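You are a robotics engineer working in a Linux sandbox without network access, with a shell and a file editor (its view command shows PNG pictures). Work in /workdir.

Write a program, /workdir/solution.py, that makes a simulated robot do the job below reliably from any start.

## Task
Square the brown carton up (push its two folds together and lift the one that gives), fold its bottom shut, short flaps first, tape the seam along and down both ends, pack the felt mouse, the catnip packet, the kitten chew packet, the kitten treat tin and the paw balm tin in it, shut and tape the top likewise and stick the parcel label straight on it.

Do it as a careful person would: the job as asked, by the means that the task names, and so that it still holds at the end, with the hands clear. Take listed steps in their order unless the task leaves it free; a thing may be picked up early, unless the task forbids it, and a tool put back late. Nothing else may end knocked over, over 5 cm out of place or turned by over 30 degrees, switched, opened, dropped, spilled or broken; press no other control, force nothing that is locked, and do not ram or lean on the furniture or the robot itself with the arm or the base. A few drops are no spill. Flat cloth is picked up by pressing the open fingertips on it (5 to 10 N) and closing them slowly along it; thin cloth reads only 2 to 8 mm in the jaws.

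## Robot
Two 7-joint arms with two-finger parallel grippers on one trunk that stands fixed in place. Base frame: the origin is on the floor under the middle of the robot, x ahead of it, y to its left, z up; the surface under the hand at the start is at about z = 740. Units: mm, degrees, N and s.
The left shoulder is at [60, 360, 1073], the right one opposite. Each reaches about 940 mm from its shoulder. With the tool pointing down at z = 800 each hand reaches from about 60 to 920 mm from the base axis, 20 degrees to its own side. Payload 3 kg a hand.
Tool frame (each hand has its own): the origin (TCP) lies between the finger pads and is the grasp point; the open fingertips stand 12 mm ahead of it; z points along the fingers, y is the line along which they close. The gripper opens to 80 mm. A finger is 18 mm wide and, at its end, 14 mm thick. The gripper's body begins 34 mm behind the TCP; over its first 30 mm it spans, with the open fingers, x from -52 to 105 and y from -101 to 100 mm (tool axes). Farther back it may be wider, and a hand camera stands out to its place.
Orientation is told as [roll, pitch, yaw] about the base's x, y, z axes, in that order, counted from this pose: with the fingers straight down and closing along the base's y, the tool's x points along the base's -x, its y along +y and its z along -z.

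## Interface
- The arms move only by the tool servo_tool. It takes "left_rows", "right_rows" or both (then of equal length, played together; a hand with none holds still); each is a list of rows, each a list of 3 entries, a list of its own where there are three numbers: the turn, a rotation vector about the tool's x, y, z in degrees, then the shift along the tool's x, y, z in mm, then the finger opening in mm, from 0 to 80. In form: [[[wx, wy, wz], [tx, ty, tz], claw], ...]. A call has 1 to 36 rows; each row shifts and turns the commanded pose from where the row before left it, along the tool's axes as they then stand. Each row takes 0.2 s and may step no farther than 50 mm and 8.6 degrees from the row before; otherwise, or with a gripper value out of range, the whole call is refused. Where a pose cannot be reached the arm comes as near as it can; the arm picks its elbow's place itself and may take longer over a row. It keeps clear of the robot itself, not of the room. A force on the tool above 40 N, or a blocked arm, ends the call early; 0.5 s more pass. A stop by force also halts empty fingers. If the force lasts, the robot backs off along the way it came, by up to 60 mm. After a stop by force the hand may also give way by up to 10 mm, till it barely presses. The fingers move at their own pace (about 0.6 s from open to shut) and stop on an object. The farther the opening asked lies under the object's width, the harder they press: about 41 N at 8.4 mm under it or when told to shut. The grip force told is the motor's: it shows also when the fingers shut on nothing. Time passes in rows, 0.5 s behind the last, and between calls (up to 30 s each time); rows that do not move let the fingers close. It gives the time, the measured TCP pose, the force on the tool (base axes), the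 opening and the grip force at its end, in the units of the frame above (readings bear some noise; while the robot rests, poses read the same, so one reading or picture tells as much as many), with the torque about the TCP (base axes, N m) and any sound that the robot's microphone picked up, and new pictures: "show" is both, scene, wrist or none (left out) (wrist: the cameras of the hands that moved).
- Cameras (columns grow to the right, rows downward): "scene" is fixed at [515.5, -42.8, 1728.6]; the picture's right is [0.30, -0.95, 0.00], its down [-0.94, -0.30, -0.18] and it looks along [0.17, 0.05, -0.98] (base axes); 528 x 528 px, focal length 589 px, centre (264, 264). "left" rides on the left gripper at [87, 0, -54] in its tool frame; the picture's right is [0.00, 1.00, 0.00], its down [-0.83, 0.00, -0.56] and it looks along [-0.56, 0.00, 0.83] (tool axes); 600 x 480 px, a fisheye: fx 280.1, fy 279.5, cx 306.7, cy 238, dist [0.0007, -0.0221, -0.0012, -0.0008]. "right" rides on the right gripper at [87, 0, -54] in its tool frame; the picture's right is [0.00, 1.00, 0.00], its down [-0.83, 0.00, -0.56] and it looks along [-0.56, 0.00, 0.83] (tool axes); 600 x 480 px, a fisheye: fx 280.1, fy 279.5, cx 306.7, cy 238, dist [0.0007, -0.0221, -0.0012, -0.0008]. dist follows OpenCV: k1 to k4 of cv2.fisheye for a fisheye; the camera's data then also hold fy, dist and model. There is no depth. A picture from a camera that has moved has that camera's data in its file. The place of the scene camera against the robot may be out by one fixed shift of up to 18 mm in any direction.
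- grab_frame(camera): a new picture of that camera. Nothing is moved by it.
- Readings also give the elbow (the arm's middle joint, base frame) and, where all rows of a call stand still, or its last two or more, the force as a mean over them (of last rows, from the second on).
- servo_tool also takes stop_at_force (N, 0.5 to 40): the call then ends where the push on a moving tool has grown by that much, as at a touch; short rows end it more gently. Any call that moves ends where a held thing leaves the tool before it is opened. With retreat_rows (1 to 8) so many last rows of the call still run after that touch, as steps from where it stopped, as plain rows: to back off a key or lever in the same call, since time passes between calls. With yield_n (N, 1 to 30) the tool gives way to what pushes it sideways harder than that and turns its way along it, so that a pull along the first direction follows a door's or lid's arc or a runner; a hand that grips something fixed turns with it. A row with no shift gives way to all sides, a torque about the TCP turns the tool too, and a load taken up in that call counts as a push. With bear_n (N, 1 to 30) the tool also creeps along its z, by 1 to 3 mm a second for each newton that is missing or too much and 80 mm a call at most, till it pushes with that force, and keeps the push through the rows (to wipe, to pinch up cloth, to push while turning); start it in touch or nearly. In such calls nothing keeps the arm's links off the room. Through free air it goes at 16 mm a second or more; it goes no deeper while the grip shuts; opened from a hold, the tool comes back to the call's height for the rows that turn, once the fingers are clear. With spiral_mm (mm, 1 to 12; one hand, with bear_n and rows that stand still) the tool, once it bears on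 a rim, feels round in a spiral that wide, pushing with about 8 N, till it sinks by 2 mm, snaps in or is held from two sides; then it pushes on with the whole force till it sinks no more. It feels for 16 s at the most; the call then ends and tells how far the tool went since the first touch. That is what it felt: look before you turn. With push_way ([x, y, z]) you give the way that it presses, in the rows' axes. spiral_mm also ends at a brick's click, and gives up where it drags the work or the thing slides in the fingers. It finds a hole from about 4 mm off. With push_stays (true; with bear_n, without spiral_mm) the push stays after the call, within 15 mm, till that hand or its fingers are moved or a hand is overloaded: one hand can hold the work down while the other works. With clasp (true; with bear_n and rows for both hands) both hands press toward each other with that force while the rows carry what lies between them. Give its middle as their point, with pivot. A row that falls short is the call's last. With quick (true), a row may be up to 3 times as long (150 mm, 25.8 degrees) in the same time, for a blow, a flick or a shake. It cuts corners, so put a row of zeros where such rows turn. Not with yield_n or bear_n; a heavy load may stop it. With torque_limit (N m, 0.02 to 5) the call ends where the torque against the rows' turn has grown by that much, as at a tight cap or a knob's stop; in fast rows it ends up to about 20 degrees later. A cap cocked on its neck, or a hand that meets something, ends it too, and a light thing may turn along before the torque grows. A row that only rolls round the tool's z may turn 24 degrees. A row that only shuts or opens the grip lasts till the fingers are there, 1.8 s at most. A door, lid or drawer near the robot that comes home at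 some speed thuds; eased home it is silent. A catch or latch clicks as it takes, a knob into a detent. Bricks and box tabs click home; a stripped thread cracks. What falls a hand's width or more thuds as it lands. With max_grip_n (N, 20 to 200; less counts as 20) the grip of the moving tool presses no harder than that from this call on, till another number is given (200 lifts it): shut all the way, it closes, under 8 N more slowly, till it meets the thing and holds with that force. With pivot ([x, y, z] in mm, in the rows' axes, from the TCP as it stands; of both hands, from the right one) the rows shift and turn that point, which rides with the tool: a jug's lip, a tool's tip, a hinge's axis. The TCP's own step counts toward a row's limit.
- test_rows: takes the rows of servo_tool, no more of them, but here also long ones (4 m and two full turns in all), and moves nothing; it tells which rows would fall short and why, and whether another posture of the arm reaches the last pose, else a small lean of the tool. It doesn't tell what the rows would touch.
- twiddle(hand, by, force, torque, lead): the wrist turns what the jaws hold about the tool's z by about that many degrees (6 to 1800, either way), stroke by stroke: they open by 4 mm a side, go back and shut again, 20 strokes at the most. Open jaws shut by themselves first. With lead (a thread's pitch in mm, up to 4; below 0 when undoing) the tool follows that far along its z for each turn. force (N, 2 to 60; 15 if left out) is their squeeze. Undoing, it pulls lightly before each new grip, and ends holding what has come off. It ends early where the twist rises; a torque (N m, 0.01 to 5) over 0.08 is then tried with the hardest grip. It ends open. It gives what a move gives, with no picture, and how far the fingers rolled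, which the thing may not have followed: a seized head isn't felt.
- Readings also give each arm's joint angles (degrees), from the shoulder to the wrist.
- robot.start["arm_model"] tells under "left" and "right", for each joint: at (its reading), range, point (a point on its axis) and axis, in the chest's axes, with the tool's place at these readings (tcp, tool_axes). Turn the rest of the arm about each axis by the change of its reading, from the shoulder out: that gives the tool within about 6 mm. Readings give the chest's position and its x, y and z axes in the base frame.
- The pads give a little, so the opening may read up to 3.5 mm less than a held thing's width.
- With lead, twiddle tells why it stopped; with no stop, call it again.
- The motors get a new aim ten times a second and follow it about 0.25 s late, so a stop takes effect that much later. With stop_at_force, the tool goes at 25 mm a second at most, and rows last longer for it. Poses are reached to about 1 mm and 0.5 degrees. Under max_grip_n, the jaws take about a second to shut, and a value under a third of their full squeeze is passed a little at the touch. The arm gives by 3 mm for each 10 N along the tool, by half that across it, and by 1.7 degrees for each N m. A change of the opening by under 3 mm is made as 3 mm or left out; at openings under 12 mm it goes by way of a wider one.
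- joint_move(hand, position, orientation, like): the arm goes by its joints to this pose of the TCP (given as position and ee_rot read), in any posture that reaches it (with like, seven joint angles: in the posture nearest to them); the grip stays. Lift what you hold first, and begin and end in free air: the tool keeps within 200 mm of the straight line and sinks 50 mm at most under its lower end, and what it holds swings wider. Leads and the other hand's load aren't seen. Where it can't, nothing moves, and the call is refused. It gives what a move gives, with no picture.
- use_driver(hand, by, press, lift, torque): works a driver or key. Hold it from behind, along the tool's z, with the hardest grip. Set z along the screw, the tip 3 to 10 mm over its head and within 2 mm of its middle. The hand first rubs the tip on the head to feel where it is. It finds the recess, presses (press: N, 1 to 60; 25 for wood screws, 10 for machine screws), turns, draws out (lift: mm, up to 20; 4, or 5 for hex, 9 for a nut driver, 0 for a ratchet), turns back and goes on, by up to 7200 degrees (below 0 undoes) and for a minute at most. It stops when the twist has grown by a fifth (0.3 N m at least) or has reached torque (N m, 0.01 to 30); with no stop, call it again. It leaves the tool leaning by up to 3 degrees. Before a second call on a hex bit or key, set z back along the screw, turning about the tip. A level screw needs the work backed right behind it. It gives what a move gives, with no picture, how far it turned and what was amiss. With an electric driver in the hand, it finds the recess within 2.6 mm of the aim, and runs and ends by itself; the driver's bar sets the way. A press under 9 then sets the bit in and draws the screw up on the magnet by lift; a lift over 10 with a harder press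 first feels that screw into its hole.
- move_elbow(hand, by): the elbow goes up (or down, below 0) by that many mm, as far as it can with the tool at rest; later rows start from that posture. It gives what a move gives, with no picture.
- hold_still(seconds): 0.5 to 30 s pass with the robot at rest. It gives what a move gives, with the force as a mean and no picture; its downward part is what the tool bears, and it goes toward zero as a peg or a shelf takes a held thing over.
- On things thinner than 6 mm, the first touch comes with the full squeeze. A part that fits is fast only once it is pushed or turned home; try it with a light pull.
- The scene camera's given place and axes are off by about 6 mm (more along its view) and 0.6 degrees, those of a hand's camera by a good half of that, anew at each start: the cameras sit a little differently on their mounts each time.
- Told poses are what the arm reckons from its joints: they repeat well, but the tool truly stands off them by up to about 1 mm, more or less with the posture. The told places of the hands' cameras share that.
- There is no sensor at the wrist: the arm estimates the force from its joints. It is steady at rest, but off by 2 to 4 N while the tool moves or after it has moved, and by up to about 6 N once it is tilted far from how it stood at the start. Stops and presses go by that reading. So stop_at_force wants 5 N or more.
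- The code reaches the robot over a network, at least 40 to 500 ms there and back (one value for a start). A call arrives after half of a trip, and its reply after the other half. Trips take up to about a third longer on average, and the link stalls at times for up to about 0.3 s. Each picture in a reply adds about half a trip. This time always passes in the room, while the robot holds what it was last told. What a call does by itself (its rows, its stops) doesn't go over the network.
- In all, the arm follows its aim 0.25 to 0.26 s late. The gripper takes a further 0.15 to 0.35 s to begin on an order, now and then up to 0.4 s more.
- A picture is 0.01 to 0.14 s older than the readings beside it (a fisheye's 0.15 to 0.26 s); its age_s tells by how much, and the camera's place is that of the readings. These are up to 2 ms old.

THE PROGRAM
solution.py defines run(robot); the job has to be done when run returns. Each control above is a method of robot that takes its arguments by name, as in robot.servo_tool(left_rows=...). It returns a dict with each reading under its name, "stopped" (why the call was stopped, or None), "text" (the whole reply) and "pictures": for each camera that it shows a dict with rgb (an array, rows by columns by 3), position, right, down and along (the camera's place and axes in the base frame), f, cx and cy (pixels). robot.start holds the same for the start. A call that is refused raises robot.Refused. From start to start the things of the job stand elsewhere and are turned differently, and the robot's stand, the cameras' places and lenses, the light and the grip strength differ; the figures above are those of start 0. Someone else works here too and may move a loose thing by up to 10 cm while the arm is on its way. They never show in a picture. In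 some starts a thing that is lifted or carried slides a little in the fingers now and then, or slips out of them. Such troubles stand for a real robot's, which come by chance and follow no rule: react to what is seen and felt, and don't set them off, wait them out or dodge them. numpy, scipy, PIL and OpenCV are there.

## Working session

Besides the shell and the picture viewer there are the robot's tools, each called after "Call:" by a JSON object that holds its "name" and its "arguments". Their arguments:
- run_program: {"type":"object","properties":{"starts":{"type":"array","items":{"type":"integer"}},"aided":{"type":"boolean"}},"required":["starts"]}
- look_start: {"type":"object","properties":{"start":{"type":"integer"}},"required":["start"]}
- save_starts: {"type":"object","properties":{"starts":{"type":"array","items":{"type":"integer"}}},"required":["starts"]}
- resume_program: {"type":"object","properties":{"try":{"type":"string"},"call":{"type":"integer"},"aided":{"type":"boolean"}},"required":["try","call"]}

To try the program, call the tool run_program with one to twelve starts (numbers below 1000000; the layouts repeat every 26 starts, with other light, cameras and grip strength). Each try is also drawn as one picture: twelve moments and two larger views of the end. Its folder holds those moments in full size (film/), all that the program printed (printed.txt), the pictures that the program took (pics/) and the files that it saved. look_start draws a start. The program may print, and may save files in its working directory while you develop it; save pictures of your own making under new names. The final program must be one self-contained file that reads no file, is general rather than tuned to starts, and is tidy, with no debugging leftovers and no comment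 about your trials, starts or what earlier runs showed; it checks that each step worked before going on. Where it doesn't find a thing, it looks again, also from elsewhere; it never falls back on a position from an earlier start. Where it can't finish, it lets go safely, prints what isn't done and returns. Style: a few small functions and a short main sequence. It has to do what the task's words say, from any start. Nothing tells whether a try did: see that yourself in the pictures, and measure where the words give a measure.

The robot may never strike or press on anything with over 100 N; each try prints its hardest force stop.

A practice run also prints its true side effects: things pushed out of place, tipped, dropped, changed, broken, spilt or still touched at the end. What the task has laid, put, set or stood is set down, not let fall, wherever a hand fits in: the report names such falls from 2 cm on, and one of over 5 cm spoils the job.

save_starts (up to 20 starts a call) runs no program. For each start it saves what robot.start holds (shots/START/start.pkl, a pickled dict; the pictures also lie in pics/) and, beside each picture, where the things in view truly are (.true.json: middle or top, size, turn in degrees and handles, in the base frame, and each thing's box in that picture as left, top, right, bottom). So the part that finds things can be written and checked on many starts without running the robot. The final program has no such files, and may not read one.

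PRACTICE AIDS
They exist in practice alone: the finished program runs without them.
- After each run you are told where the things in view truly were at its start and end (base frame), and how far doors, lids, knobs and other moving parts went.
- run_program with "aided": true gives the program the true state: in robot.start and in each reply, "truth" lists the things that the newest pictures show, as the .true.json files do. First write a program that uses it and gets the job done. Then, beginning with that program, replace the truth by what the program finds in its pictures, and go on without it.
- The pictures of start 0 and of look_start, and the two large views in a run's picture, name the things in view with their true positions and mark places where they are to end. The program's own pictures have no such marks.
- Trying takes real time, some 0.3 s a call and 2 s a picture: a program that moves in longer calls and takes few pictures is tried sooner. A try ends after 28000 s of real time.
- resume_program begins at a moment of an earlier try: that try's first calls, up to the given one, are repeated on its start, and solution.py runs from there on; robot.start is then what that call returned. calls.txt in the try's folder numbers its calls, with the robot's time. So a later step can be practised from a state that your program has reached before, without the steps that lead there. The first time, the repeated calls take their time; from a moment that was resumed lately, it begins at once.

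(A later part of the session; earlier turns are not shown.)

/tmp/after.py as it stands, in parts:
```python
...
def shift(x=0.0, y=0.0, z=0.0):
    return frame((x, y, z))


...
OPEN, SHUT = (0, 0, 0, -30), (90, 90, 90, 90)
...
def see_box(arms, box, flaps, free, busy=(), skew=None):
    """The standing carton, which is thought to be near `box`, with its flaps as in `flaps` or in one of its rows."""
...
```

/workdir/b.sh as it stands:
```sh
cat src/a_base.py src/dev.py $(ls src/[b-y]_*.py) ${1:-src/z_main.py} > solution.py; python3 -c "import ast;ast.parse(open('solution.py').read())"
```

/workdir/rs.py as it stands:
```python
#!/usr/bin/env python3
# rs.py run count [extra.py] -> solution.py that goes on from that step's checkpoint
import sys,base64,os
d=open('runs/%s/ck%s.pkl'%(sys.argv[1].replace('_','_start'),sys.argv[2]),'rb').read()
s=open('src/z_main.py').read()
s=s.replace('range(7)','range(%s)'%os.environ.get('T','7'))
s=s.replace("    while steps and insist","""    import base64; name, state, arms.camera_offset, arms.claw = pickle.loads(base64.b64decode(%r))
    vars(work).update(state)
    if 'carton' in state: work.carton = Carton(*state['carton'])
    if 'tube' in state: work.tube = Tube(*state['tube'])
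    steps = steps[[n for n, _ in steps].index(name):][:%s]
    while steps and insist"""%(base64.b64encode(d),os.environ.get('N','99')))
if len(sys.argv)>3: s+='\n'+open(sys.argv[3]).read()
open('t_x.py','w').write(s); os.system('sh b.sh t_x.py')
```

```bash
cd /workdir && cat src/c_carton.py
```

```text
# The carton. A standing carton's frame lies in the middle of its upper opening, level with the long flaps' creases.
# Its flaps come in the order near, far, right, left, and their angles count inward.
CARD, FLAP, HALF_L, HALF_W, DEEP, TAPE = 3.6, 86.5, 111.8, 86.8, 91.0, 48.0
RIM_BOTTOM_UP, RIM_UPRIGHT = 916.5, 832.5
OPEN, SHUT = (0, 0, 0, -30), (90, 90, 90, 90)
PART_SHUT = ((55, 0, 0, -30), (55, 55, 0, -30), (87, 84, 42, -30), (88, 88, 52, 50))
PLACE = level(581, -115, 0, -20)
BEYOND_CARTON = hand((170, -30, 120))
POSTURE = {'down': (0, 10, 0, 110, 0, 60, 0), 'left ahead': (78, 38, -23, 113, -111, 64, 68),
           'right across': (-3, 22, 17, 114, 80, 75, 54), 'left clasp': (10, 40, 5, 110, 85, 85, -143),
           'right clasp': (0, 25, 0, 145, 100, 75, -165), 'left upright': (70, 30, -12, 125, -115, 75, -12),
           'left label': (-60, 25, 65, 150, -135, 27, 25), 'right gun': (-19, 20, 15, 105, -5, 55, -5)}
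Carton = namedtuple('Carton', 'frame skew flaps')
Tube = namedtuple('Tube', 'wall rise')


def left_wall(skew):
    return shift(85 * sin(skew), 85 * cos(skew))


def carton_model(box, skew, upper=(0, 0, 0, 0), lower=0):
    walls = (shift(-110) @ turn(Z, -90 - skew), shift(110) @ turn(Z, 90 - skew),
             inverse(left_wall(skew)), left_wall(skew) @ turn(Z, 180))
    blocks = []
    for wall, half, high, angle in zip(walls, (85, 85, 110, 110), (41.5, 41.5, 45.5, 45.5), upper):
        middle = box @ wall @ shift(0, -CARD / 2, -DEEP / 2)
        blocks.append((middle, (half, CARD / 2, high)))
        for end, bend in ((1, angle), (-1, 180 - lower)):
            flap = middle @ shift(z=end * high) @ turn(X, -bend) @ shift(z=FLAP / 2)
            blocks.append((flap, (half - 2.5, CARD / 2, FLAP / 2)))
    return solid(*blocks)


def on_long_wall(x, y, yaw, skew):
    """The frame of the carton that lies on a long wall, whose middle is at x, y."""
    wall = level(x, y, TABLE + CARD, yaw) @ frame(axes=np.column_stack([-Y, Z, -X]))
    return wall @ left_wall(skew) @ shift(z=DEEP / 2)


def on_end_wall(x, y, yaw, skew):
    return level(x, y, TABLE + 110 + CARD, yaw) @ turn(Y, -90) @ turn(Z, skew)


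def tube_model(x, y, yaw, skew):
    return carton_model(on_long_wall(x, y, yaw, skew), skew)


def left_flap_tip(box, skew, yaw):
    return level(*apply(box @ left_wall(skew), (0, CARD / 2, FLAP)), yaw)


def spot(pose):
    return (*pose[:2, 3], heading(pose))


def is_at(box, goal, slack=8):
    return np.linalg.norm((goal - box)[:2, 3]) < slack and abs(heading(goal) - heading(box)) < slack / 4


def see_tube(arms, near=None):
    """The lying carton: the frame of its lower long wall and the angle by which its short walls have risen."""
    def finder(views):
        found = (None, 0)
        if near:
            guesses = around((*spot(near.wall), 90 - near.rise), CORNERS * (6, 6, 2))
            found = best_fit(views, tube_model, guesses, (8, 8, 3, min(7, near.rise / 4)))
        for rise in rises if found[1] < 0.135 else ():
            if found[1] < 0.165:
                guesses = grid(range(560, 840, 50), range(-200, 130, 50), (-20, -2, 16, 34), (90 - rise,))
                wide = best_fit(views, tube_model, guesses, (22, 22, 7, min(7, rise / 4)))
                found = wide if wide[1] > found[1] else found
                print('   tube search', rise, found)  # DEV
        QUALITY[0] = found[1]  # DEV
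        return found[0] if found[1] > 0.12 else None

    rises = (near.rise,) if near and near.rise < 60 else (2, 10, 22, 38, 55, 72)
    x, y, yaw, skew = find(arms, 'lying carton', finder, HANDS)
    return Tube(level(x, y, TABLE, yaw), 90 - skew)


def see_box(arms, box, flaps, free, busy=(), skew=None):
    """The standing carton, which is thought to be near `box`, with its flaps as in `flaps` or in one of its rows."""
    upright = box[2, 3] < RIM_BOTTOM_UP - 1

    def model(x, y, yaw, skew, *flaps):
        return carton_model(level(x, y, box[2, 3], yaw), skew, flaps, 90 * upright)

    guesses = [(*spot(box), (-2 if upright else 2) if skew is None else skew, *row) for row in np.atleast_2d(flaps)]
    spread = (8, 8, 3, 1.5 if skew is None else 4) + (2 if flaps is SHUT else 7,) * 4
    found = find(arms, 'carton', lambda views: locate(views, model, guesses, spread, 0.13, not busy), free, busy)
    return Carton(level(*found[:2], box[2, 3], found[2]), found[3], found[4:])


def see_parcel(arms, box, free):
    """The frame of the taped carton, which looks like a block with a band round it."""
    def model(x, y, yaw, skew):
        middle = level(x, y, (box[2, 3] + TABLE) / 2, yaw) @ frame(axes=np.column_stack([X, Y + X * sin(skew), Z]))
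        half = np.array([HALF_L, HALF_W, (box[2, 3] - TABLE) / 2]) + CARD / 2
        return solid((middle, half), (middle, (half[0], TAPE / 2, half[2])))

    x, y, yaw, _ = find(arms, 'carton', lambda views: locate(views, model, [(*spot(box), 0)], (8, 8, 3, 2), 0.2), free)
    return level(x, y, box[2, 3], yaw)


def unless_moved(box, seen):
    """A look from a poorer place only counts if the carton has clearly moved."""
    return seen if np.linalg.norm((seen - box)[:2, 3]) > 7 or abs(heading(seen) - heading(box)) > 4 else box


def fold_fingers(wall, left, right, squeeze, lean_left, lean_right):
    """The hands at the two folds, which have risen by the angles `left` and `right` about the crease between them."""
    crease, poses = wall @ shift(0, -110, CARD), {}
    for h, side, length, rise, lean, tip in (('left', 1, 220, left, lean_left, 10.6),
                                             ('right', -1, 170, right, lean_right, 9.6)):
        fold = length * (side * Y * cos(rise) + Z * sin(rise)) - side * squeeze * Y
        touch = (-9 - CARD * sin(max(left, right)), 0, tip)
        poses[h] = crease @ hand(fold, -Z * cos(lean) - side * Y * sin(lean), side * Y, touch)
    return poses


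def first_touch(tube, squeeze):
    """The numbers for the fingers on the carton as it lies. The left ones lean out, to push at the crease itself."""
    return 0, max(0, tube.rise - 2), squeeze, max(4, tube.rise - 44), min(0, tube.rise - 17)


def lack_of_room(tube, blocks):
    """The shift of the lying carton that lets the hands get at both its folds."""
    outlines = [hand_outline(pose, 50) for pose in fold_fingers(tube.wall, *first_touch(tube, -4)).values()]
    corners = apply(tube.wall, grid((-132, 132), (110, -110 - 170 * cos(tube.rise)), (CARD,)))

    def cost(way):
        tight = np.interp([gap(outline + way, blocks) for outline in outlines], (-1, 2, 5, 10), (90, 30, 4, 0)).sum()
        return tight + np.linalg.norm(way) / 12 + max(0, -gap(corners + way, blocks)) / 3

    print('   room', [round(gap(outline, blocks)) for outline in outlines], round(gap(corners, blocks)))  # DEV
    if gap(np.vstack(outlines), blocks) > 2.5:
        return 0 * X
    return min(grid(range(-112, 73, 8), range(-90, 91, 3), (0,)), key=cost)


def draw_aside(arms, tube, way):
    """The nearer hand presses on the carton's upper crease and slides it."""
    rise = max(0, tube.rise - 2)
    crease = tube.wall @ shift(0, 110 - 170 * cos(rise), 2 * CARD + 170 * sin(rise))
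    h, other, side = ('left', 'right', 1) if crease[1, 3] > -40 else ('right', 'left', -1)
    arms.go(**{other: hand((680, crease[1, 3] - 300 * side, 1020), -Z, -side * Y)})
    arms.go(**{h: [(crease @ hand(z * Z, -Z, side * Y, TIP), 50) for z in (130, 20)]})
    arms.touch(h, 45, 3)
    arms.nudge(3, **{h: way + 4 * unit(way)})
    arms.nudge(**{h: 130 * Z})


def reach_folds(arms, tube, blocks):
    """Hover over the carton's folds, once there is room at both."""
    for _ in range(6):
        way = lack_of_room(tube, blocks)
        print('   way', way)  # DEV
        if way.any():
            draw_aside(arms, tube, way)
        expected = Tube(frame(way) @ tube.wall, tube.rise)
        poses = fold_fingers(expected.wall, 0, tube.rise, -8, -15, -15)
        arms.go(**{h: (shift(z=130) @ poses[h], 50) for h in HANDS})
        tube = see_tube(arms, expected)
        if np.linalg.norm((tube.wall - expected.wall)[:3, 3]) < 12 and not lack_of_room(tube, blocks).any():
            return tube
    raise Trouble("the fingers find no room at the carton's folds")


def seat_fingers(arms, h, tube):
    """Feel a hand down into the gap beside its fold."""
    for slack in (4, 1.5, 7, -1):
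        pose = fold_fingers(tube.wall, *first_touch(tube, -slack))[h]
        arms.go(15, **{h: shift(z=15) @ pose})
        arms.move(1.5, feel=6, **{h: pose})
        show(arms, 'seat %.1f' % slack, (h,))  # DEV
        if (arms.pose(h) - pose)[2, 3] < 2:
            return
    raise Trouble("the fingers do not get down beside the carton's fold")


def bend_creases(arms, tube, goal):
    """Push the two folds together, lift the one that gives and bend the creases past square, as they spring back."""
    def lead(*keys, feel=None):
        """Each key holds its rows, how far the carton has been drawn to its goal, and the numbers for the fingers."""
        states = np.vstack([np.linspace(a[1:], b[1:], b[0] + 1)[1:] for a, b in zip(keys, keys[1:])])
        poses = [fold_fingers(between(tube.wall, goal, drawn), *np.maximum(numbers, first_touch(tube, -2)))
                 for drawn, *numbers in states]
        arms.move(feel=feel, **{h: [pose[h] for pose in poses] for h in HANDS})

    arms.go(25, **{h: shift(z=50) @ pose for h, pose in fold_fingers(tube.wall, *first_touch(tube, -4)).items()})
    for h in HANDS:
        seat_fingers(arms, h, tube)
    bent, at_stop = (1, 63, 68, 1, 24, 21), (1, 65, 70.5, 1, 27, 23)
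    lead((0, 0, 0, 0, -2, 4, -15), (7, 0, 0, 0, 11, 4, -15), (10, 0, 0, 4, 12, 4, -10), (6, 0, 0.2, 10, 10, 4, -3),
         (7, 0, 0.5, 20, 8, 4, -2), (8, 0.4, 0.7, 35, 6, 4, -5), (10, 1, 0.7, 50, 4.5, 5, -6),
         (10, 1, 25, 60, 2, 15, 3), (12, 1, 58, 62, 1, 18, 15), (5, *bent))
    lead((0, *bent), (6, *at_stop), (2, *at_stop), feel=10)
    lead((0, *at_stop), (1, *bent), (5, 1, 58, 62, 0, 18, 15), (8, 1, 32, 74, 0, 30, 15), (8, 1, 12, 86, 0, 36, 15))
    arms.nudge(2, left=12 * Y + 4 * Z, right=2 * Z - 3 * Y)
    arms.nudge(left=20 * Y + 120 * Z)
    arms.nudge(4, right=5 * Z - 40 * Y)
    arms.nudge(right=120 * Z - 100 * Y)


def square_up(arms, work):
    arms.go(left=hand((680, 130, 1020), -Z, Y), right=hand((680, -200, 1020), -Z, -Y))
    work.tube = see_tube(arms)
    if work.tube.rise < 60:
        goal = level(660, min(-105, work.label[1, 3] - 395), TABLE, 0)
        bend_creases(arms, reach_folds(arms, work.tube, work.blocks), goal)
        arms.go(left=(hand((600, 40, 1060)), 80), right=(hand((640, -340, 1060)), 80))
        work.tube = see_tube(arms, Tube(goal, 73))
    if work.tube.rise < 60:
        raise Trouble('the carton does not stay square')


def pinch_flap(arms, grip, posture, approach, squeeze):
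    arms.jump('left', frame(approach) @ grip, POSTURE[posture])
    arms.go(left=[(shift(-75, 0, approach[2] / 3) @ grip, 70), shift(-60) @ grip])
    arms.move(15, left=grip)
    if not 1 < arms.jaws('left', 0, grip=squeeze) < 7:
        raise Trouble('the flap is not in the fingers')


def stand_on_end(arms, grip, rim, camera, skew):
    """Tip the carton up by the pinched flap and set it down at its place."""
    way = []
    for part in np.linspace(0, 1, 16)[1:]:
        height = TABLE + (rim + 63.5 - TABLE) * sin(90 * part) + (grip[2, 3] - TABLE) * cos(90 * part)
        place = shift(*grip[:2, 3] + part * ((650, -40) - grip[:2, 3]), height + min(130 * part, 25))
        way.append(place @ turn(Y, 90 * part) @ frame(axes=grip[:3, :3]))
    arms.move(left=way)
    show(arms, 'up', q=True)  # DEV
    goal = PLACE @ turn(Z, 0.4 * (skew - np.clip(skew, -2.3, 2.3))) @ shift(z=rim)
    held = goal @ left_wall(skew) @ hand((0, CARD / 2, 72), -Z, camera)
    arms.move(angle=7, left=shift(z=28) @ held, right=(goal @ hand((30, -240, 200), -Z, -Y), 0))
    for last in (False, False, True):
        arms.move(10, left=held)
        arms.touch('left', 25)
        carton = see_box(arms, goal, (0, 0, 0, 0), ('right',), ('left',), skew)
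        if last or is_at(carton.frame, goal):
            return carton
        arms.nudge(5, left=14 * Z)
        held = between(carton.frame, goal, 0.75) @ inverse(carton.frame) @ arms.aim['left']


def splay_flap(arms, carton):
    """Bend the pinched left flap outward, while the right hand holds the carton down."""
    crease = carton.frame @ left_wall(carton.skew) @ shift(y=CARD / 2)
    steady = carton.frame @ inverse(left_wall(carton.skew)) @ hand((25, -CARD / 2, FLAP), -Z, -Y, TIP)
    pinched = inverse(crease) @ arms.aim['left']
    arms.go(right=[shift(z=z) @ steady for z in (70, 10)])
    arms.touch('right', 20, 2)
    show(arms, 'down %s' % pinched[:3, 3])  # DEV
    bends = (*np.linspace(0, 65, 13), 65, *np.linspace(65, 35, 5))
    arms.move(left=[crease @ turn(X, -bend) @ pinched for bend in bends])
    arms.jaws('left', 30)
    arms.move(left=arms.aim['left'] @ shift(z=-70))
    arms.go(right=[shift(z=50) @ steady, crease @ hand((15, -420, 190), -Z, -Y)])
    return carton._replace(flaps=OPEN)


def stand_bottom_up(arms, work):
    """Take the lying carton by its upper flap and stand it on its top flaps."""
    arms.go(left=(hand((600, 40, 1060)), 80), right=(hand((640, -340, 1060)), 80))
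    work.tube = see_tube(arms, work.tube)
    if work.tube.rise < 60:
        square_up(arms, work)
    wall, rise = work.tube
    grip = left_flap_tip(on_long_wall(*spot(wall), 90 - rise), 90 - rise, heading(wall)) @ hand((25, 0, 0), X, Y)
    pinch_flap(arms, grip, 'left ahead', (-50, 60, 110), 40)
    carton = stand_on_end(arms, grip, RIM_BOTTOM_UP, -X, 91 - rise)
    work.carton = splay_flap(arms, carton)


def lay_on_end_wall(arms, work):
    """Clasp the bottom-up carton between the hands and lay it on its far wall, with its opening toward the robot."""
    def clasp(part, slack=0.0, rise=0.0):
        angle = 90 * part
        height = TABLE + 175.6 * sin(angle) + 158 * cos(angle) + min(150 * part, 12, 150 - 150 * part) + rise
        place = start[:2, 3] + part * ((715, -120) - start[:2, 3])
        middle, out = level(*place, height, heading(start) * (1 - part)) @ turn(Y, angle), HALF_W + CARD / 2 + slack
        return {h: middle @ hand(side * out * Y, -side * Y, -Z, TIP) for h, side in zip(HANDS, (1, -1))}

    arms.travel('left', work.carton.frame @ hand((0, 250, 170), -Z, Y))
    arms.travel('right', work.carton.frame @ hand((100, -200, 170), -Z, -Y))
    start = unless_moved(work.carton.frame, see_parcel(arms, work.carton.frame, HANDS)) @ shift(-62, 0, -18.5)
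    for h, opening in zip(HANDS, (0, 50)):
        arms.jump(h, clasp(0, 60, 170)[h], POSTURE[h + ' clasp'])
        arms.go(**{h: (clasp(0, 40, 60)[h], opening)})
    arms.go(**clasp(0, 12))
    arms.move(3, **clasp(0, -5))
    show(arms, 'clasp')  # DEV
    poses = [clasp(0, -5, 4)] + [clasp(part, -5, 4) for part in np.linspace(0, 1, 21)[1:]]
    arms.move(15, **{h: [pose[h] for pose in poses] for h in HANDS})
    arms.move(2, **clasp(1, -5, -2))
    show(arms, 'down')  # DEV
    arms.move(3, **clasp(1, 10, -2))
    arms.go(**{h: [clasp(1, 50, 20)[h], clasp(1, 70, 200)[h]] for h in HANDS})
    arms.jump('right', hand((680, -400, 1100)), POSTURE['down'])


def stand_upright(arms, work):
    """Take the lying carton by its left flap and stand it on its bottom."""
    def model(x, y, yaw, skew):
        return carton_model(on_end_wall(x, y, yaw, skew), skew, lower=90)

    def finder(views):
        return locate(views, model, [(643, -119, 0, -2)], (10, 8, 3, 1.5), 0.16)

    arms.go(left=hand((560, 50, 1120)))
    x, y, yaw, skew = find(arms, 'carton on its end', finder, ('left',))
    grip = left_flap_tip(on_end_wall(x, y, yaw, skew), skew, yaw) @ hand((25, 0, 0), X, Z)
    pinch_flap(arms, grip, 'left upright', (-90, 40, 170), 200)
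    work.carton = splay_flap(arms, stand_on_end(arms, grip, RIM_UPRIGHT, X, -2.3))


def flap_edge(crease, inward, angle, reach=FLAP):
    """A point on the outer face of a flap that is folded in by `angle`."""
    return crease + reach * (Z * cos(angle) + inward * sin(angle)) + CARD / 2 * (Z * sin(angle) - inward * cos(angle))


def press_and_roll(first, last):
    """Pairs of flap angle and depth of pressing: the pads bear on the flap's edge and take it over by friction."""
    first = first * (abs(first) > 5)
    angles = [a for a in (3, 6, 10, 15, 21, 28, 35, 45, 55, 65, 75, 85, 95, 104, 112) if first < a <= last]
    depths = np.interp([first] + angles, (0, 14, 30, 50), (5, 4.5, 2, 0.5))
    return [(first, depths[0] - short) for short in (25, 13, 7, 4, 2, 0)] + list(zip(angles, depths[1:]))


def fold_short_flap(arms, h, carton):
    """The left hand takes the near flap, the right hand the far one."""
    end, camera = (-1, Y) if h == 'left' else (1, Y * cos(32) - X * sin(32))

    def fingers(angle, depth):
        point = flap_edge(end * HALF_L * X - 4 * Z, -end * X, angle, FLAP - depth) + 3 * end * X
        return box @ hand(point + Z * 15 * np.tan(np.radians(max(0, angle - 90))), -Z, camera, TIP)

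    arms.travel(h, carton.frame @ hand((30 * end, 5 - 5 * end, 160), -Z, camera), 0)
    box, skew, flaps = see_box(arms, carton.frame, carton.flaps, (h,), skew=carton.skew)
    start = flaps[HANDS.index(h)]
    if start < 42:
        keys = press_and_roll(start, 112)
        arms.go(**{h: fingers(keys[0][0], -35)})
        keys += [(112, 0.5), (112, 0.5), (95, 0), (78, 0), (62, 0)]
        arms.move(**{h: [fingers(*key) for key in keys] + [shift(z=z) @ fingers(55, 0) for z in (5, 40, 75)]})
        flaps[HANDS.index(h)] = 55
    arms.go(**{h: box @ (hand((-60, 300, 180), -Z, Y) if h == 'left' else hand((45, -200, 200)))})
    return Carton(box, None, flaps)


def fold_right_flap(arms, box, start):
    """The left hand holds both short flaps down till the right long flap has come over them."""
    def on_edge(angle, depth):
        dip = max(0, angle - 35)
        point = flap_edge(45 * X - HALF_W * Y, Y, angle, FLAP - depth)
        return box @ hand(point, Y * cos(dip) - Z * sin(dip), Z, (-9, 0, 0))

    hold, keys = box @ hand((0, 14, -4.2), -Z, Y, TIP), press_and_roll(start, 35)
    arms.go(left=(shift(z=80) @ hold, 80), right=(on_edge(keys[0][0], -40), 0))
    arms.move(left=[(shift(z=z) @ hold, np.interp(z, (0, 12, 40), (62, 64, 80))) for z in np.linspace(72, 0, 10)])
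    arms.move(right=[on_edge(*key) for key in keys])
    way_out = (10, 0), (25, 3), (45, 8), (70, 15), (100, 25), (130, 40)
    arms.move(left=[hold @ shift(out, 0, -up) for up, out in way_out])
    arms.move(left=box @ hand((-75, 100, 170)), right=[on_edge(48, 0.5)])
    arms.move(right=[on_edge(angle, 0.5) for angle in (56, 64, 72, 80, 80, 80)]
              + [on_edge(angle, -1) for angle in (72, 64, 56, 48, 40)] + [on_edge(30, -12), on_edge(15, -20)])


def shut_long_flaps(arms, carton):
    """The right hand lays its flap down; the left one brings the other over and stays, holding the seam."""
    def on_face(angle):
        return box @ hand(flap_edge(90 * X - HALF_W * Y, Y, angle, 55), Y * sin(35) - Z * cos(35), Z, BACK_EDGE)

    def astride(angle):
        crease = HALF_W * Y - 82 * X
        at_tip = crease + min(62, FLAP * cos(angle) - 10) * Z + (CARD / 2 - FLAP * sin(angle)) * Y
        return box @ hand((flap_edge(crease, -Y, angle, 62) if angle > 0 else at_tip) - 25 * Y, -Z, -X, TIP)

    box = carton.frame
    arms.move(right=[along(box, 0, -25, 25) @ on_face(35), *map(on_face, (25, 35, 45, 55, 65, 75, 83, 88, 91, 94))])
    box, _, (*_, splay) = see_box(arms, box, [(90, 90, 89, carton.flaps[3] - more) for more in (0, 25)], ('left',))
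    first = min(-30, splay)
    arms.go(left=(along(box, 0, 17, 45) @ astride(first), 50))
    arms.move(15, left=[along(box, 0, 17) @ astride(first), *map(astride, np.linspace(first - 7, 90, 18))])
    arms.nudge(2, left=-4 * Z)
    show(arms, 'shut')  # DEV
    arms.move(right=[along(box, 0, -out, up) @ on_face(94) for out, up in ((20, 40), (150, 140))])
    arms.go(right=box @ BEYOND_CARTON)
    box, _, flaps = see_box(arms, box, grid((90,), (90,), (89, 55), (89, 50, splay)), ('right',), ('left',))
    if min(flaps[2:]) < 75:
        raise Trouble('the long flaps are not held shut')
    return box


def shut_flaps(arms, carton):
    """Fold in the flaps that are still open, the short ones first."""
    for h in HANDS:
        carton = fold_short_flap(arms, h, carton)
    arms.jump('right', carton.frame @ hand((45, -230, 160), Y, Z), POSTURE['right across'])
    arms.go(left=(carton.frame @ hand((0, 14, 150), -Z, Y), 80))
    carton = see_box(arms, carton.frame, carton.flaps, ('left',))
    if carton.flaps[2] < 25:
        if min(carton.flaps[:2]) < 42:
            raise Trouble('a short flap does not stay folded')
        fold_right_flap(arms, carton.frame, carton.flaps[2])
        carton = see_box(arms, carton.frame, (87, 84, 38, carton.flaps[3]), ('left',))
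    else:
        arms.go(left=carton.frame @ hand((-75, 100, 170)))
    if carton.flaps[2] < 25:
        raise Trouble('a long flap does not stay folded')
    return shut_long_flaps(arms, carton)


def taping_place(view, rim):
    """Where the tape gun has room behind the carton: nearer than usual if the white leaflet leans there."""
    table = np.median(view.tone[100:400, 150:450] @ (-1, 0, 1))
    for back in range(45, 0, -3):
        foot = apply(PLACE, (388 - 0.36 * (rim - TABLE) - back, -25, TABLE)) + grid((0,), (0, 8, 16, 24), (0,))
        if (view.tones(foot) @ (-1, 0, 1)).max() > table + 0.25:
            return PLACE @ shift(-back, 0, rim)
    return PLACE @ shift(z=rim)


def slide_carton(arms, work, goal):
    """The right hand joins the left on the shut flaps, and together they slide the carton."""
    for _ in range(2):
        box = work.carton.frame
        if not is_at(box, goal):
            press = box @ hand((100, -38, -2.5), -Z * cos(8) - X * sin(8), -X, BACK_EDGE)
            arms.go(right=[(shift(z=z) @ press, 50) for z in (50, 14)])
            arms.move(2, right=press)
            show(arms, 'both', q=True)  # DEV
            arms.move(4, angle=1, **{h: goal @ inverse(box) @ arms.aim[h] for h in HANDS})
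            show(arms, 'slid')  # DEV
            arms.go(right=[shift(z=40) @ arms.aim['right'], goal @ BEYOND_CARTON])
            work.carton = work.carton._replace(frame=see_box(arms, goal, SHUT, ('right',), ('left',)).frame)
```

```bash
cd /workdir && cat > x_g.py <<'E'
_first = [1]
_sf = shut_flaps
def shut_flaps(arms, carton):
    if not _first: return _sf(arms, carton)
    _first.pop(); arms.claw.update(left=50, right=50)
    arms.aim['left'] = shift(z=-2.5) @ arms.aim['left']
    return see_box(arms, carton.frame, SHUT, ('right',), ('left',)).frame
E
T=2 N=1 python3 rs.py 118_1007 53 x_g.py
```

```text
(no output)
```

Call:
{"name": "resume_program", "arguments": {"try": "117_start1007", "call": 89, "aided": true}}

```text
start 1007: the program ran to its end; ended at 434 s after 143 calls; force stops 0; side effects: none; picture: runs/127_start1007/film.png
truly, at the start (base frame, mm): brown carton middle [632.0, -19.0, 742.0], turned -83.0 degrees; felt mouse middle [661.0, 173.0, 762.0], turned 0.0 degrees; brown carton inside top [593.0, -23.0, 828.0], turned -83.0 degrees; catnip packet middle [836.0, 313.0, 766.0], turned -88.0 degrees; kitten chew packet middle [752.0, 315.0, 767.0], turned -93.0 degrees; kitten treat tin middle [836.0, 193.0, 771.0], turned -90.0 degrees; paw balm tin middle [756.0, 215.0, 764.0], turned -90.0 degrees; parcel label middle [583.0, 297.0, 825.0], turned -90.0 degrees; label feeder middle [609.0, 297.0, 787.0], turned -90.0 degrees; goods board middle [700.0, 255.0, 745.0], turned -90.0 degrees; brown carton back bottom flap middle [564.0, -198.0, 752.0], turned to 0.0 degrees (shut 90.0, open 0.0); brown carton back wall middle [653.0, -187.0, 752.0], turned to 178.0 degrees (shut 90.0, open 0.0); brown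 carton right bottom flap middle [571.0, -222.0, 745.0], turned to -0.0 degrees (shut 90.0, open 0.0); brown carton front bottom flap middle [544.0, -29.0, 742.0], turned to 0.0 degrees (shut 90.0, open 0.0); brown carton right wall middle [656.0, -212.0, 745.0], turned to 2.0 degrees (shut 90.0, open 0.0); brown carton left bottom flap middle [545.0, -4.0, 749.0], turned to 0.0 degrees (shut 90.0, open 0.0)
truly, at the end (base frame, mm): brown carton middle [596.0, -221.0, 871.0], turned -21.0 degrees; felt mouse middle [661.0, 173.0, 762.0], turned 0.0 degrees; brown carton inside top [627.0, -140.0, 911.0], turned -21.0 degrees; catnip packet middle [836.0, 313.0, 766.0], turned -88.0 degrees; kitten chew packet middle [752.0, 315.0, 767.0], turned -93.0 degrees; kitten treat tin middle [836.0, 193.0, 771.0], turned -90.0 degrees; paw balm tin middle [756.0, 215.0, 764.0], turned -90.0 degrees; parcel label middle [583.0, 297.0, 825.0], turned -90.0 degrees; brown carton front bottom flap middle [611.0, -180.0, 917.0], turned to 90.3 degrees (shut 90.0, open 0.0); brown carton right bottom flap middle [694.0, -165.0, 913.0], turned to 90.0 degrees (shut 90.0, open 0.0); label feeder middle [609.0, 297.0, 787.0], turned -90.0 degrees; brown carton left bottom flap middle [566.0, -117.0, 913.0], turned to 90.0 degrees (shut 90.0, open 0.0); brown carton right wall middle [734.0, -182.0, 871.0], turned to 88.0 degrees (shut 90.0, open 0.0); brown carton back bottom flap middle [649.0, -101.0, 917.0], turned to 90.3 degrees (shut 90.0, open 0.0); brown carton front top flap middle [596.0, -220.0, 783.0], turned to 0.7 degrees (shut 90.0, open 0.0); blue tape gun middle [731.0, -451.0, 779.0], turned -6.0 degrees
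truly, parts that move: brown carton back bottom flap turns from 90 (shut) to 0 (open) degrees: 0 at the start, -35.1 to 90.3 on the way, 90.3 at the end; brown carton back wall turns from 90 (shut) to 0 (open) degrees: 178 at the start, 45 to 178 on the way, 92 at the end; brown carton right bottom flap turns from 90 (shut) to 0 (open) degrees: -0 at the start, -0 to 91.3 on the way, 90 at the end; brown carton front bottom flap turns from 90 (shut) to 0 (open) degrees: 0 at the start, -1.5 to 90.3 on the way, 90.3 at the end; brown carton right wall turns from 90 (shut) to 0 (open) degrees: 2 at the start, 2 to 135 on the way, 88 at the end; brown carton left bottom flap turns from 90 (shut) to 0 (open) degrees: 0 at the start, 0 to 91.9 on the way, 90 at the end; brown carton left wall turns from 90 (shut) to 0 (open) degrees: 2 at the start, 2 to 135 on the way, 88 at the end; brown carton right top flap turns from 90 (shut) to 0 (open) degrees: -0 at the start, -0 to -0 on the way, 0 at the end
FAILED #35 t=248 stopped in row 6 (right hand): the held thing left the tool; the commanded pose is now the | move:189 < take_gun:1070 < bring_gun:1133 < shut_and_tape:1213
The parcel is done.
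```

```bash
cd /workdir && grep -v "roller" runs/127_start1007/log.txt | cut -c1-190 | head -50
```

```text
STEP #0 t=198 shut and tape its bottom
SEE 1 #2 t=198 carton [ 581.8 -115.5  -20.3    2.7   90.    89.5   89.3   90.4] q0.25 err [0.9 0.7 0.7 0.6] bb90 fb90 lb89 lt0 rb89 
   goal (np.float64(581.0), np.float64(-115.0), np.float64(-19.999999999999996))
SEE 2 #6 t=202 tape gun [ 868.4 -516.4   -5. ] q0.30 err  
SEE 3 #9 t=207 tape gun [ 869.5 -515.8   -5. ] q0.31 err [-0.  -0.2] 
SEE 4 #14 t=214 seat [  0.6   3.8  -0.9  -8.2 100. ] q0.00 err  
SEE 5 #18 t=222 seat [-4.2 -1.3  5.4 28.  33.3] q0.00 err  
The tape gun has slid in the fingers.
gun away #18 t=222 r[ 757.7 -170.6 1193. ] F[ 0.5  0.5 -4.1] w22 q[-17  18  24  98  83  58  69]
gun over #19 t=226 r[ 684.7 -464.4 1049.8] F[ 0.2 -0.1 -3.7] w22 q[-20  10  11 112  -2  46  -3]
SEE 6 #26 t=236 tape gun [ 863.7 -515.4   -5.2] q0.30 err  
SEE 7 #29 t=239 tape gun [ 866.5 -512.6   -4.6] q0.29 err [0.5 1.1] 
SEE 8 #34 t=246 seat [  0.3   4.1  -0.8  -8.2 100. ] q0.00 err  
   #35 NOTE stopped in row 6 (right hand): the held thing left the tool; the commanded pose is now the measured one
FAILED #35 t=248 stopped in row 6 (right hand): the held thing left the tool; the commanded pose is now the | move:189 < take_gun:1070 < bring_gun:1133 < shut_and_tape:1213
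end #35 t=248 l[503.9 -89.8 937. ] F[0.3 1.1 5.9] w50 q[ 46  23   0 109   0  48  23] r[ 685.1 -464.3  830.1] F[-0.7 -0.2 -0.7] w0 q[-17  32   7 117  -7  20  -1]
SEE 9 #38 t=248 failed None q0.00 err  
While trying to shut and tape its bottom: stopped in row 6 (right hand): the held thing left the tool; the commanded pose is now the measured one.
STEP #44 t=260 shut and tape its bottom
SEE 10 #46 t=263 carton [ 578.  -122.9  -22.3    1.9   87.4   87.4   52.4   52.2] q0.24 err [-1.  -2.4 -0.3  0.1] bb52 bt2 fb52 ft1 lb88 lt0 rb88 rt0 
SEE 11 #49 t=270 carton [ 578.3 -121.   -22.2    1.9   87.    87.2   52.3   53.1] q0.34 err [-0.7 -0.5 -0.2  0.1] bb52 bt2 fb52 ft1 lb88 lt0 rb88 rt0 
SEE 12 #53 t=278 carton [ 578.4 -122.2  -22.2    2.    88.1   86.9   52.8   51.2] q0.23 err [-0.6 -1.6 -0.2  0.2] bb52 bt2 fb52 ft1 lb88 lt0 rb88 rt0 
SEE 13 #56 t=285 carton [ 578.4 -122.9  -22.     1.7   83.6   90.    88.9   48.7] q0.20 err [-0.6 -2.3 -0.  -0.1] bb52 bt2 fb90 ft1 lb90 rb90 rt0 
shut #59 t=293 l[503.2 -92.7 931. ] F[0.2 4.6 8.1] w50 r[ 649.8 -185.9  933.5] F[-1.1 -2.   9.1] w0
SEE 14 #63 t=298 carton [ 579.4 -121.6  -21.     2.4   90.1   83.6   89.5   90.7] q0.23 err [ 1.4 -0.   1.   0.6] bb90 fb90 ft2 lb89 lt0 rb89 
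   goal (np.float64(581.0), np.float64(-115.0), np.float64(-19.999999999999996))
SEE 15 #67 t=303 tape gun [ 856.6 -518.5   -3.7] q0.30 err  
SEE 16 #70 t=309 tape gun [ 857.8 -518.7   -3.8] q0.31 err [1.  0.2] 
SEE 17 #75 t=315 seat [  0.4   3.3  -0.9  -7.6 100. ] q0.00 err  
SEE 18 #79 t=323 seat [ 0.1  3.4 -0.6 -6.4 92. ] q0.00 err  
SEE 19 #81 t=325 seat [ 0.4  3.5 -0.6 -6.6 97.7] q0.00 err  
   expected (np.float64(628.0), np.float64(-140.27048959603678), np.float64(-21.01165775077113))
peek shifted [ 629.  -140.6  -22.     1.8] None l F[-1.3  1.7 10.7] w49.6 r F[ 1.1 -0.8 -4.2] w22.1
SEE 20 #99 t=351 shifted None q0.00 err  
hold #111 t=380 l[ 661.  -152.4  930.9] F[ 0.4 -0.1  7. ] w50 r[ 387.5  -38.7 1046.4] F[-0.5 -0.7 -3.4] w22
   #124 NOTE heard: snap
gun away #127 t=398 r[ 541.4 -290.7 1194.5] F[ 0.6 -0.5 -4.9] w22 q[-16 -19   2 139  83  78  61]
gun over #128 t=402 r[ 685.6 -464.3 1048.4] F[-1.5 -0.1 -6.2] w22 q[-12  10   2 112   0  46  -4]
   wide search (array([ 629.8, -140.6,  -21.3,   -0.2]), np.float64(0.19782319225032685)) (array([ 629.8, -140.8,  -21.1,   -0.4]), np.float64(0.1986476375960926))
SEE 21 #136 t=420 carton [ 629.8 -140.6  -21.3   -0.2] q0.20 err [-0.1  0.5 -0.3 -2.3] bb90 fb90 lb90 lt0 rb90 rt0 
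    tape [0.6 0.6 0.5 0.6 0.5 0.5]
    tape [0.6 0.6 0.6]
    tape [0.6 0.6 0.5 0.5 0.5 0.6]
    tape [0.5 0.6 0.5]
The parcel is done.
```

```bash
cd /workdir; cp -r src old/src_127; sh b.sh
```

```text
(no output)
```

Call:
{"name": "run_program", "arguments": {"starts": [109,110,111,112,113,114,115,116,117,118,119,120], "aided": true}}

```text
start 109: the program ran to its end; ended at 1133 s after 506 calls; force stops 0; side effects: none; picture: runs/128_start109/film.png
truly, at the start (base frame, mm): brown carton middle [714.0, -48.0, 742.0], turned -81.0 degrees; felt mouse middle [717.0, 126.0, 762.0], turned 0.0 degrees; brown carton inside top [675.0, -54.0, 828.0], turned -81.0 degrees; catnip packet middle [892.0, 266.0, 766.0], turned -88.0 degrees; kitten chew packet middle [808.0, 268.0, 767.0], turned -93.0 degrees; kitten treat tin middle [892.0, 146.0, 771.0], turned -90.0 degrees; paw balm tin middle [812.0, 168.0, 764.0], turned -90.0 degrees; parcel label middle [639.0, 250.0, 825.0], turned -90.0 degrees; tea towel middle [500.0, 652.0, 882.0], its own corners [[333.0, 765.0, 880.0], [335.0, 761.0, 882.0], [342.0, 762.0, 883.0], [346.0, 762.0, 886.0]], 27% lying open; ironing board middle [400.0, 650.0, 439.0], turned 0.0 degrees; brown carton back bottom flap middle [652.0, -229.0, 752.0], turned to 0.0 degrees (shut 90.0, open 0.0); brown carton front bottom flap middle [626.0, -61.0, 742.0], turned to 0.0 degrees (shut 90.0, open 0.0); brown carton left bottom flap middle [626.0, -36.0, 749.0], turned to 0.0 degrees (shut 90.0, open 0.0); brown carton back wall middle [740.0, -216.0, 752.0], turned to 178.0 degrees (shut 90.0, open 0.0); brown carton left wall middle [710.0, -23.0, 749.0], turned to 2.0 degrees (shut 90.0, open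 0.0); blue tape gun middle [717.0, -454.0, 779.0], turned -11.0 degrees
truly, at the end (base frame, mm): brown carton middle [602.0, -215.0, 787.0], turned 160.0 degrees; parcel label middle [613.0, -172.0, 835.0], turned -110.0 degrees; brown carton front top flap middle [617.0, -174.0, 833.0], turned to 90.2 degrees (shut 90.0, open 0.0); label feeder middle [665.0, 250.0, 787.0], turned -90.0 degrees; blue tape gun middle [715.0, -453.0, 779.0], turned -11.0 degrees; brown carton left top flap middle [693.0, -158.0, 829.0], turned to 89.9 degrees (shut 90.0, open 0.0); tape gun board middle [721.0, -454.0, 745.0], turned -103.0 degrees; brown carton right top flap middle [565.0, -107.0, 829.0], turned to 89.9 degrees (shut 90.0, open 0.0); brown carton back top flap middle [641.0, -90.0, 833.0], turned to 90.2 degrees (shut 90.0, open 0.0); brown carton left wall middle [734.0, -171.0, 787.0], turned to 87.7 degrees (shut 90.0, open 0.0); goods board middle [756.0, 208.0, 745.0], turned -90.0 degrees; brown carton right wall middle [524.0, -93.0, 787.0], turned to 87.7 degrees (shut 90.0, open 0.0); ironing board middle [400.0, 650.0, 439.0], turned 0.0 degrees
truly, parts that move: brown carton back bottom flap turns from 90 (shut) to 0 (open) degrees: 0 at the start, -35 to 90.3 on the way, 90 at the end; brown carton front bottom flap turns from 90 (shut) to 0 (open) degrees: 0 at the start, -1.5 to 90.3 on the way, 90 at the end; brown carton left bottom flap turns from 90 (shut) to 0 (open) degrees: 0 at the start, 0 to 91.9 on the way, 89.7 at the end; brown carton back wall turns from 90 (shut) to 0 (open) degrees: 178 at the start, 45 to 178 on the way, 92.3 at the end; brown carton left wall turns from 90 (shut) to 0 (open) degrees: 2 at the start, 2 to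 135 on the way, 87.7 at the end; brown carton back top flap turns from 90 (shut) to 0 (open) degrees: 0 at the start, -35.2 to 90.3 on the way, 90.2 at the end; brown carton right bottom flap turns from 90 (shut) to 0 (open) degrees: -0 at the start, -0 to 91.7 on the way, 89.7 at the end; brown carton right wall turns from 90 (shut) to 0 (open) degrees: 2 at the start, 2 to 135 on the way, 87.7 at the end
peek labelled [ 629.  -132.5  -20.    -1.9] (array([ -1.5, -42.6,   0.7]), np.float64(0.0), 0) l F[-0.8  1.3  0.5] w14.3 r F[-0.5  1.5 -0.4] w44.0
The parcel is done.

start 110: the program ran to its end; ended at 1031 s after 521 calls; force stops 0; side effects: none; picture: runs/128_start110/film.png
truly, at the start (base frame, mm): brown carton middle [720.0, 2.0, 742.0], turned -105.0 degrees; felt mouse middle [661.0, 173.0, 762.0], turned 0.0 degrees; brown carton inside top [681.0, 12.0, 828.0], turned -105.0 degrees; catnip packet middle [836.0, 313.0, 766.0], turned -88.0 degrees; kitten chew packet middle [752.0, 315.0, 767.0], turned -93.0 degrees; kitten treat tin middle [836.0, 193.0, 771.0], turned -90.0 degrees; paw balm tin middle [756.0, 215.0, 764.0], turned -90.0 degrees; parcel label middle [583.0, 297.0, 825.0], turned -90.0 degrees; label feeder middle [609.0, 297.0, 787.0], turned -90.0 degrees; goods board middle [700.0, 255.0, 745.0], turned -90.0 degrees; brown carton back bottom flap middle [589.0, -139.0, 752.0], turned to 0.0 degrees (shut 90.0, open 0.0); brown carton back wall middle [675.0, -162.0, 752.0], turned to 178.0 degrees (shut 90.0, open 0.0); brown carton right bottom flap middle [587.0, -164.0, 745.0], turned to -0.0 degrees (shut 90.0, open 0.0); blue tape gun middle [653.0, -383.0, 779.0], turned 3.0 degrees; brown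 carton back top flap middle [761.0, -185.0, 752.0], turned to 0.0 degrees (shut 90.0, open 0.0); tape gun board middle [657.0, -382.0, 745.0], turned -89.0 degrees
truly, at the end (base frame, mm): brown carton middle [601.0, -217.0, 787.0], turned 160.0 degrees; parcel label middle [610.0, -171.0, 835.0], turned -109.0 degrees; label feeder middle [609.0, 297.0, 787.0], turned -90.0 degrees; blue tape gun middle [650.0, -384.0, 779.0], turned 4.0 degrees; brown carton front top flap middle [615.0, -176.0, 833.0], turned to 90.2 degrees (shut 90.0, open 0.0); tape gun board middle [657.0, -382.0, 745.0], turned -89.0 degrees; brown carton left top flap middle [691.0, -158.0, 829.0], turned to 89.9 degrees (shut 90.0, open 0.0); brown carton right top flap middle [563.0, -109.0, 829.0], turned to 89.9 degrees (shut 90.0, open 0.0); goods board middle [700.0, 255.0, 745.0], turned -90.0 degrees; brown carton back top flap middle [639.0, -92.0, 833.0], turned to 90.2 degrees (shut 90.0, open 0.0); brown carton left wall middle [732.0, -171.0, 787.0], turned to 87.7 degrees (shut 90.0, open 0.0); brown carton right wall middle [522.0, -96.0, 787.0], turned to 87.7 degrees (shut 90.0, open 0.0)
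truly, parts that move: brown carton back bottom flap turns from 90 (shut) to 0 (open) degrees: 0 at the start, -35.2 to 90.3 on the way, 90 at the end; brown carton back wall turns from 90 (shut) to 0 (open) degrees: 178 at the start, 45 to 178 on the way, 92.3 at the end; brown carton right bottom flap turns from 90 (shut) to 0 (open) degrees: -0 at the start, -0 to 91.4 on the way, 89.7 at the end; brown carton back top flap turns from 90 (shut) to 0 (open) degrees: 0 at the start, -35 to 90.3 on the way, 90.2 at the end; brown carton left bottom flap turns from 90 (shut) to 0 (open) degrees: 0 at the start, 0 to 91.5 on the way, 89.7 at the end; brown carton front bottom flap turns from 90 (shut) to 0 (open) degrees: 0 at the start, -1.5 to 90.3 on the way, 90 at the end; brown carton right top flap turns from 90 (shut) to 0 (open) degrees: -0 at the start, -1.3 to 91.2 on the way, 89.9 at the end; brown carton right wall turns from 90 (shut) to 0 (open) degrees: 2 at the start, 2 to 135 on the way, 87.7 at the end
FAILED #272 t=547 the hand met something on its way to the kitten chew packet | pick:1524 < pack:1594
peek labelled [ 626.9 -134.2  -20.    -2.7] (array([ -3.3, -40.4,   0.7]), np.float64(1.0), 0) l F[-0.9 -1.1  0. ] w14.0 r F[-0.5 -0.5  0.6] w43.9
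The parcel is done.

start 111: the program ran to its end; ended at 1164 s after 538 calls; force stops 0; side effects: none; picture: runs/128_start111/film.png
truly, at the start (base frame, mm): brown carton middle [706.0, 19.0, 742.0], turned -95.0 degrees; felt mouse middle [661.0, 223.0, 762.0], turned 0.0 degrees; brown carton inside top [666.0, 23.0, 828.0], turned -95.0 degrees; catnip packet middle [836.0, 363.0, 766.0], turned -88.0 degrees; kitten chew packet middle [752.0, 365.0, 767.0], turned -93.0 degrees; kitten treat tin middle [836.0, 243.0, 771.0], turned -90.0 degrees; paw balm tin middle [756.0, 265.0, 764.0], turned -90.0 degrees; parcel label middle [583.0, 347.0, 825.0], turned -90.0 degrees; label feeder middle [609.0, 347.0, 787.0], turned -90.0 degrees; brown carton back bottom flap middle [603.0, -143.0, 752.0], turned to 0.0 degrees (shut 90.0, open 0.0); brown carton right bottom flap middle [605.0, -168.0, 745.0], turned to -0.0 degrees (shut 90.0, open 0.0); brown carton back wall middle [692.0, -150.0, 752.0], turned to 178.0 degrees (shut 90.0, open 0.0); brown carton right wall middle [690.0, -175.0, 745.0], turned to 2.0 degrees (shut 90.0, open 0.0); brown carton front bottom flap middle [617.0, 27.0, 742.0], turned to 0.0 degrees (shut 90.0, open 0.0); brown carton left bottom flap middle [623.0, 51.0, 749.0], turned to 0.0 degrees (shut 90.0, open 0.0); goods board middle [700.0, 305.0, 745.0], turned -90.0 degrees
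truly, at the end (base frame, mm): brown carton middle [598.0, -213.0, 787.0], turned 160.0 degrees; parcel label middle [610.0, -168.0, 835.0], turned -109.0 degrees; label feeder middle [609.0, 347.0, 787.0], turned -90.0 degrees; blue tape gun middle [670.0, -381.0, 779.0], turned -11.0 degrees; brown carton front top flap middle [613.0, -173.0, 833.0], turned to 90.2 degrees (shut 90.0, open 0.0); brown carton left top flap middle [689.0, -156.0, 829.0], turned to 89.9 degrees (shut 90.0, open 0.0); tape gun board middle [675.0, -382.0, 745.0], turned -104.0 degrees; goods board middle [700.0, 305.0, 745.0], turned -90.0 degrees; brown carton right top flap middle [561.0, -105.0, 829.0], turned to 89.9 degrees (shut 90.0, open 0.0); brown carton back top flap middle [637.0, -89.0, 833.0], turned to 90.2 degrees (shut 90.0, open 0.0); brown carton left wall middle [730.0, -170.0, 787.0], turned to 87.7 degrees (shut 90.0, open 0.0); brown carton right wall middle [521.0, -91.0, 787.0], turned to 87.7 degrees (shut 90.0, open 0.0)
truly, parts that move: brown carton back bottom flap turns from 90 (shut) to 0 (open) degrees: 0 at the start, -35.1 to 90.3 on the way, 90 at the end; brown carton right bottom flap turns from 90 (shut) to 0 (open) degrees: -0 at the start, -0 to 91.8 on the way, 89.7 at the end; brown carton back wall turns from 90 (shut) to 0 (open) degrees: 178 at the start, 45 to 178 on the way, 92.3 at the end; brown carton right wall turns from 90 (shut) to 0 (open) degrees: 2 at the start, 2 to 135 on the way, 87.7 at the end; brown carton front bottom flap turns from 90 (shut) to 0 (open) degrees: 0 at the start, -1.5 to 90.3 on the way, 90 at the end; brown carton left bottom flap turns from 90 (shut) to 0 (open) degrees: 0 at the start, 0 to 91.8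 on the way, 89.7 at the end; brown carton right top flap turns from 90 (shut) to 0 (open) degrees: -0 at the start, -0.5 to 92.8 on the way, 89.9 at the end; brown carton left wall turns from 90 (shut) to 0 (open) degrees: 2 at the start, 2 to 135 on the way, 87.7 at the end
FAILED #319 t=690 the paw balm tin is not well in the fingers | grasp:1496 < pick:1525 < pack:1594
FAILED #349 t=753 stopped in row 14 (left hand): the held thing left the tool; the commanded pose is now the | move:189 < go:194 < travel:200 < put_in:1542 < pack:1596
peek labelled [ 625.4 -130.7  -20.    -1.6] (array([ -1.7, -40.4,   0.7]), np.float64(1.0), 0) l F[-2.8  2.6 -1. ] w14.4 r F[ 0.8  0.6 -0.1] w44.0
The parcel is done.

start 112: the program ran to its end; ended at 1316 s after 611 calls; force stops 0; side effects: none; picture: runs/128_start112/film.png
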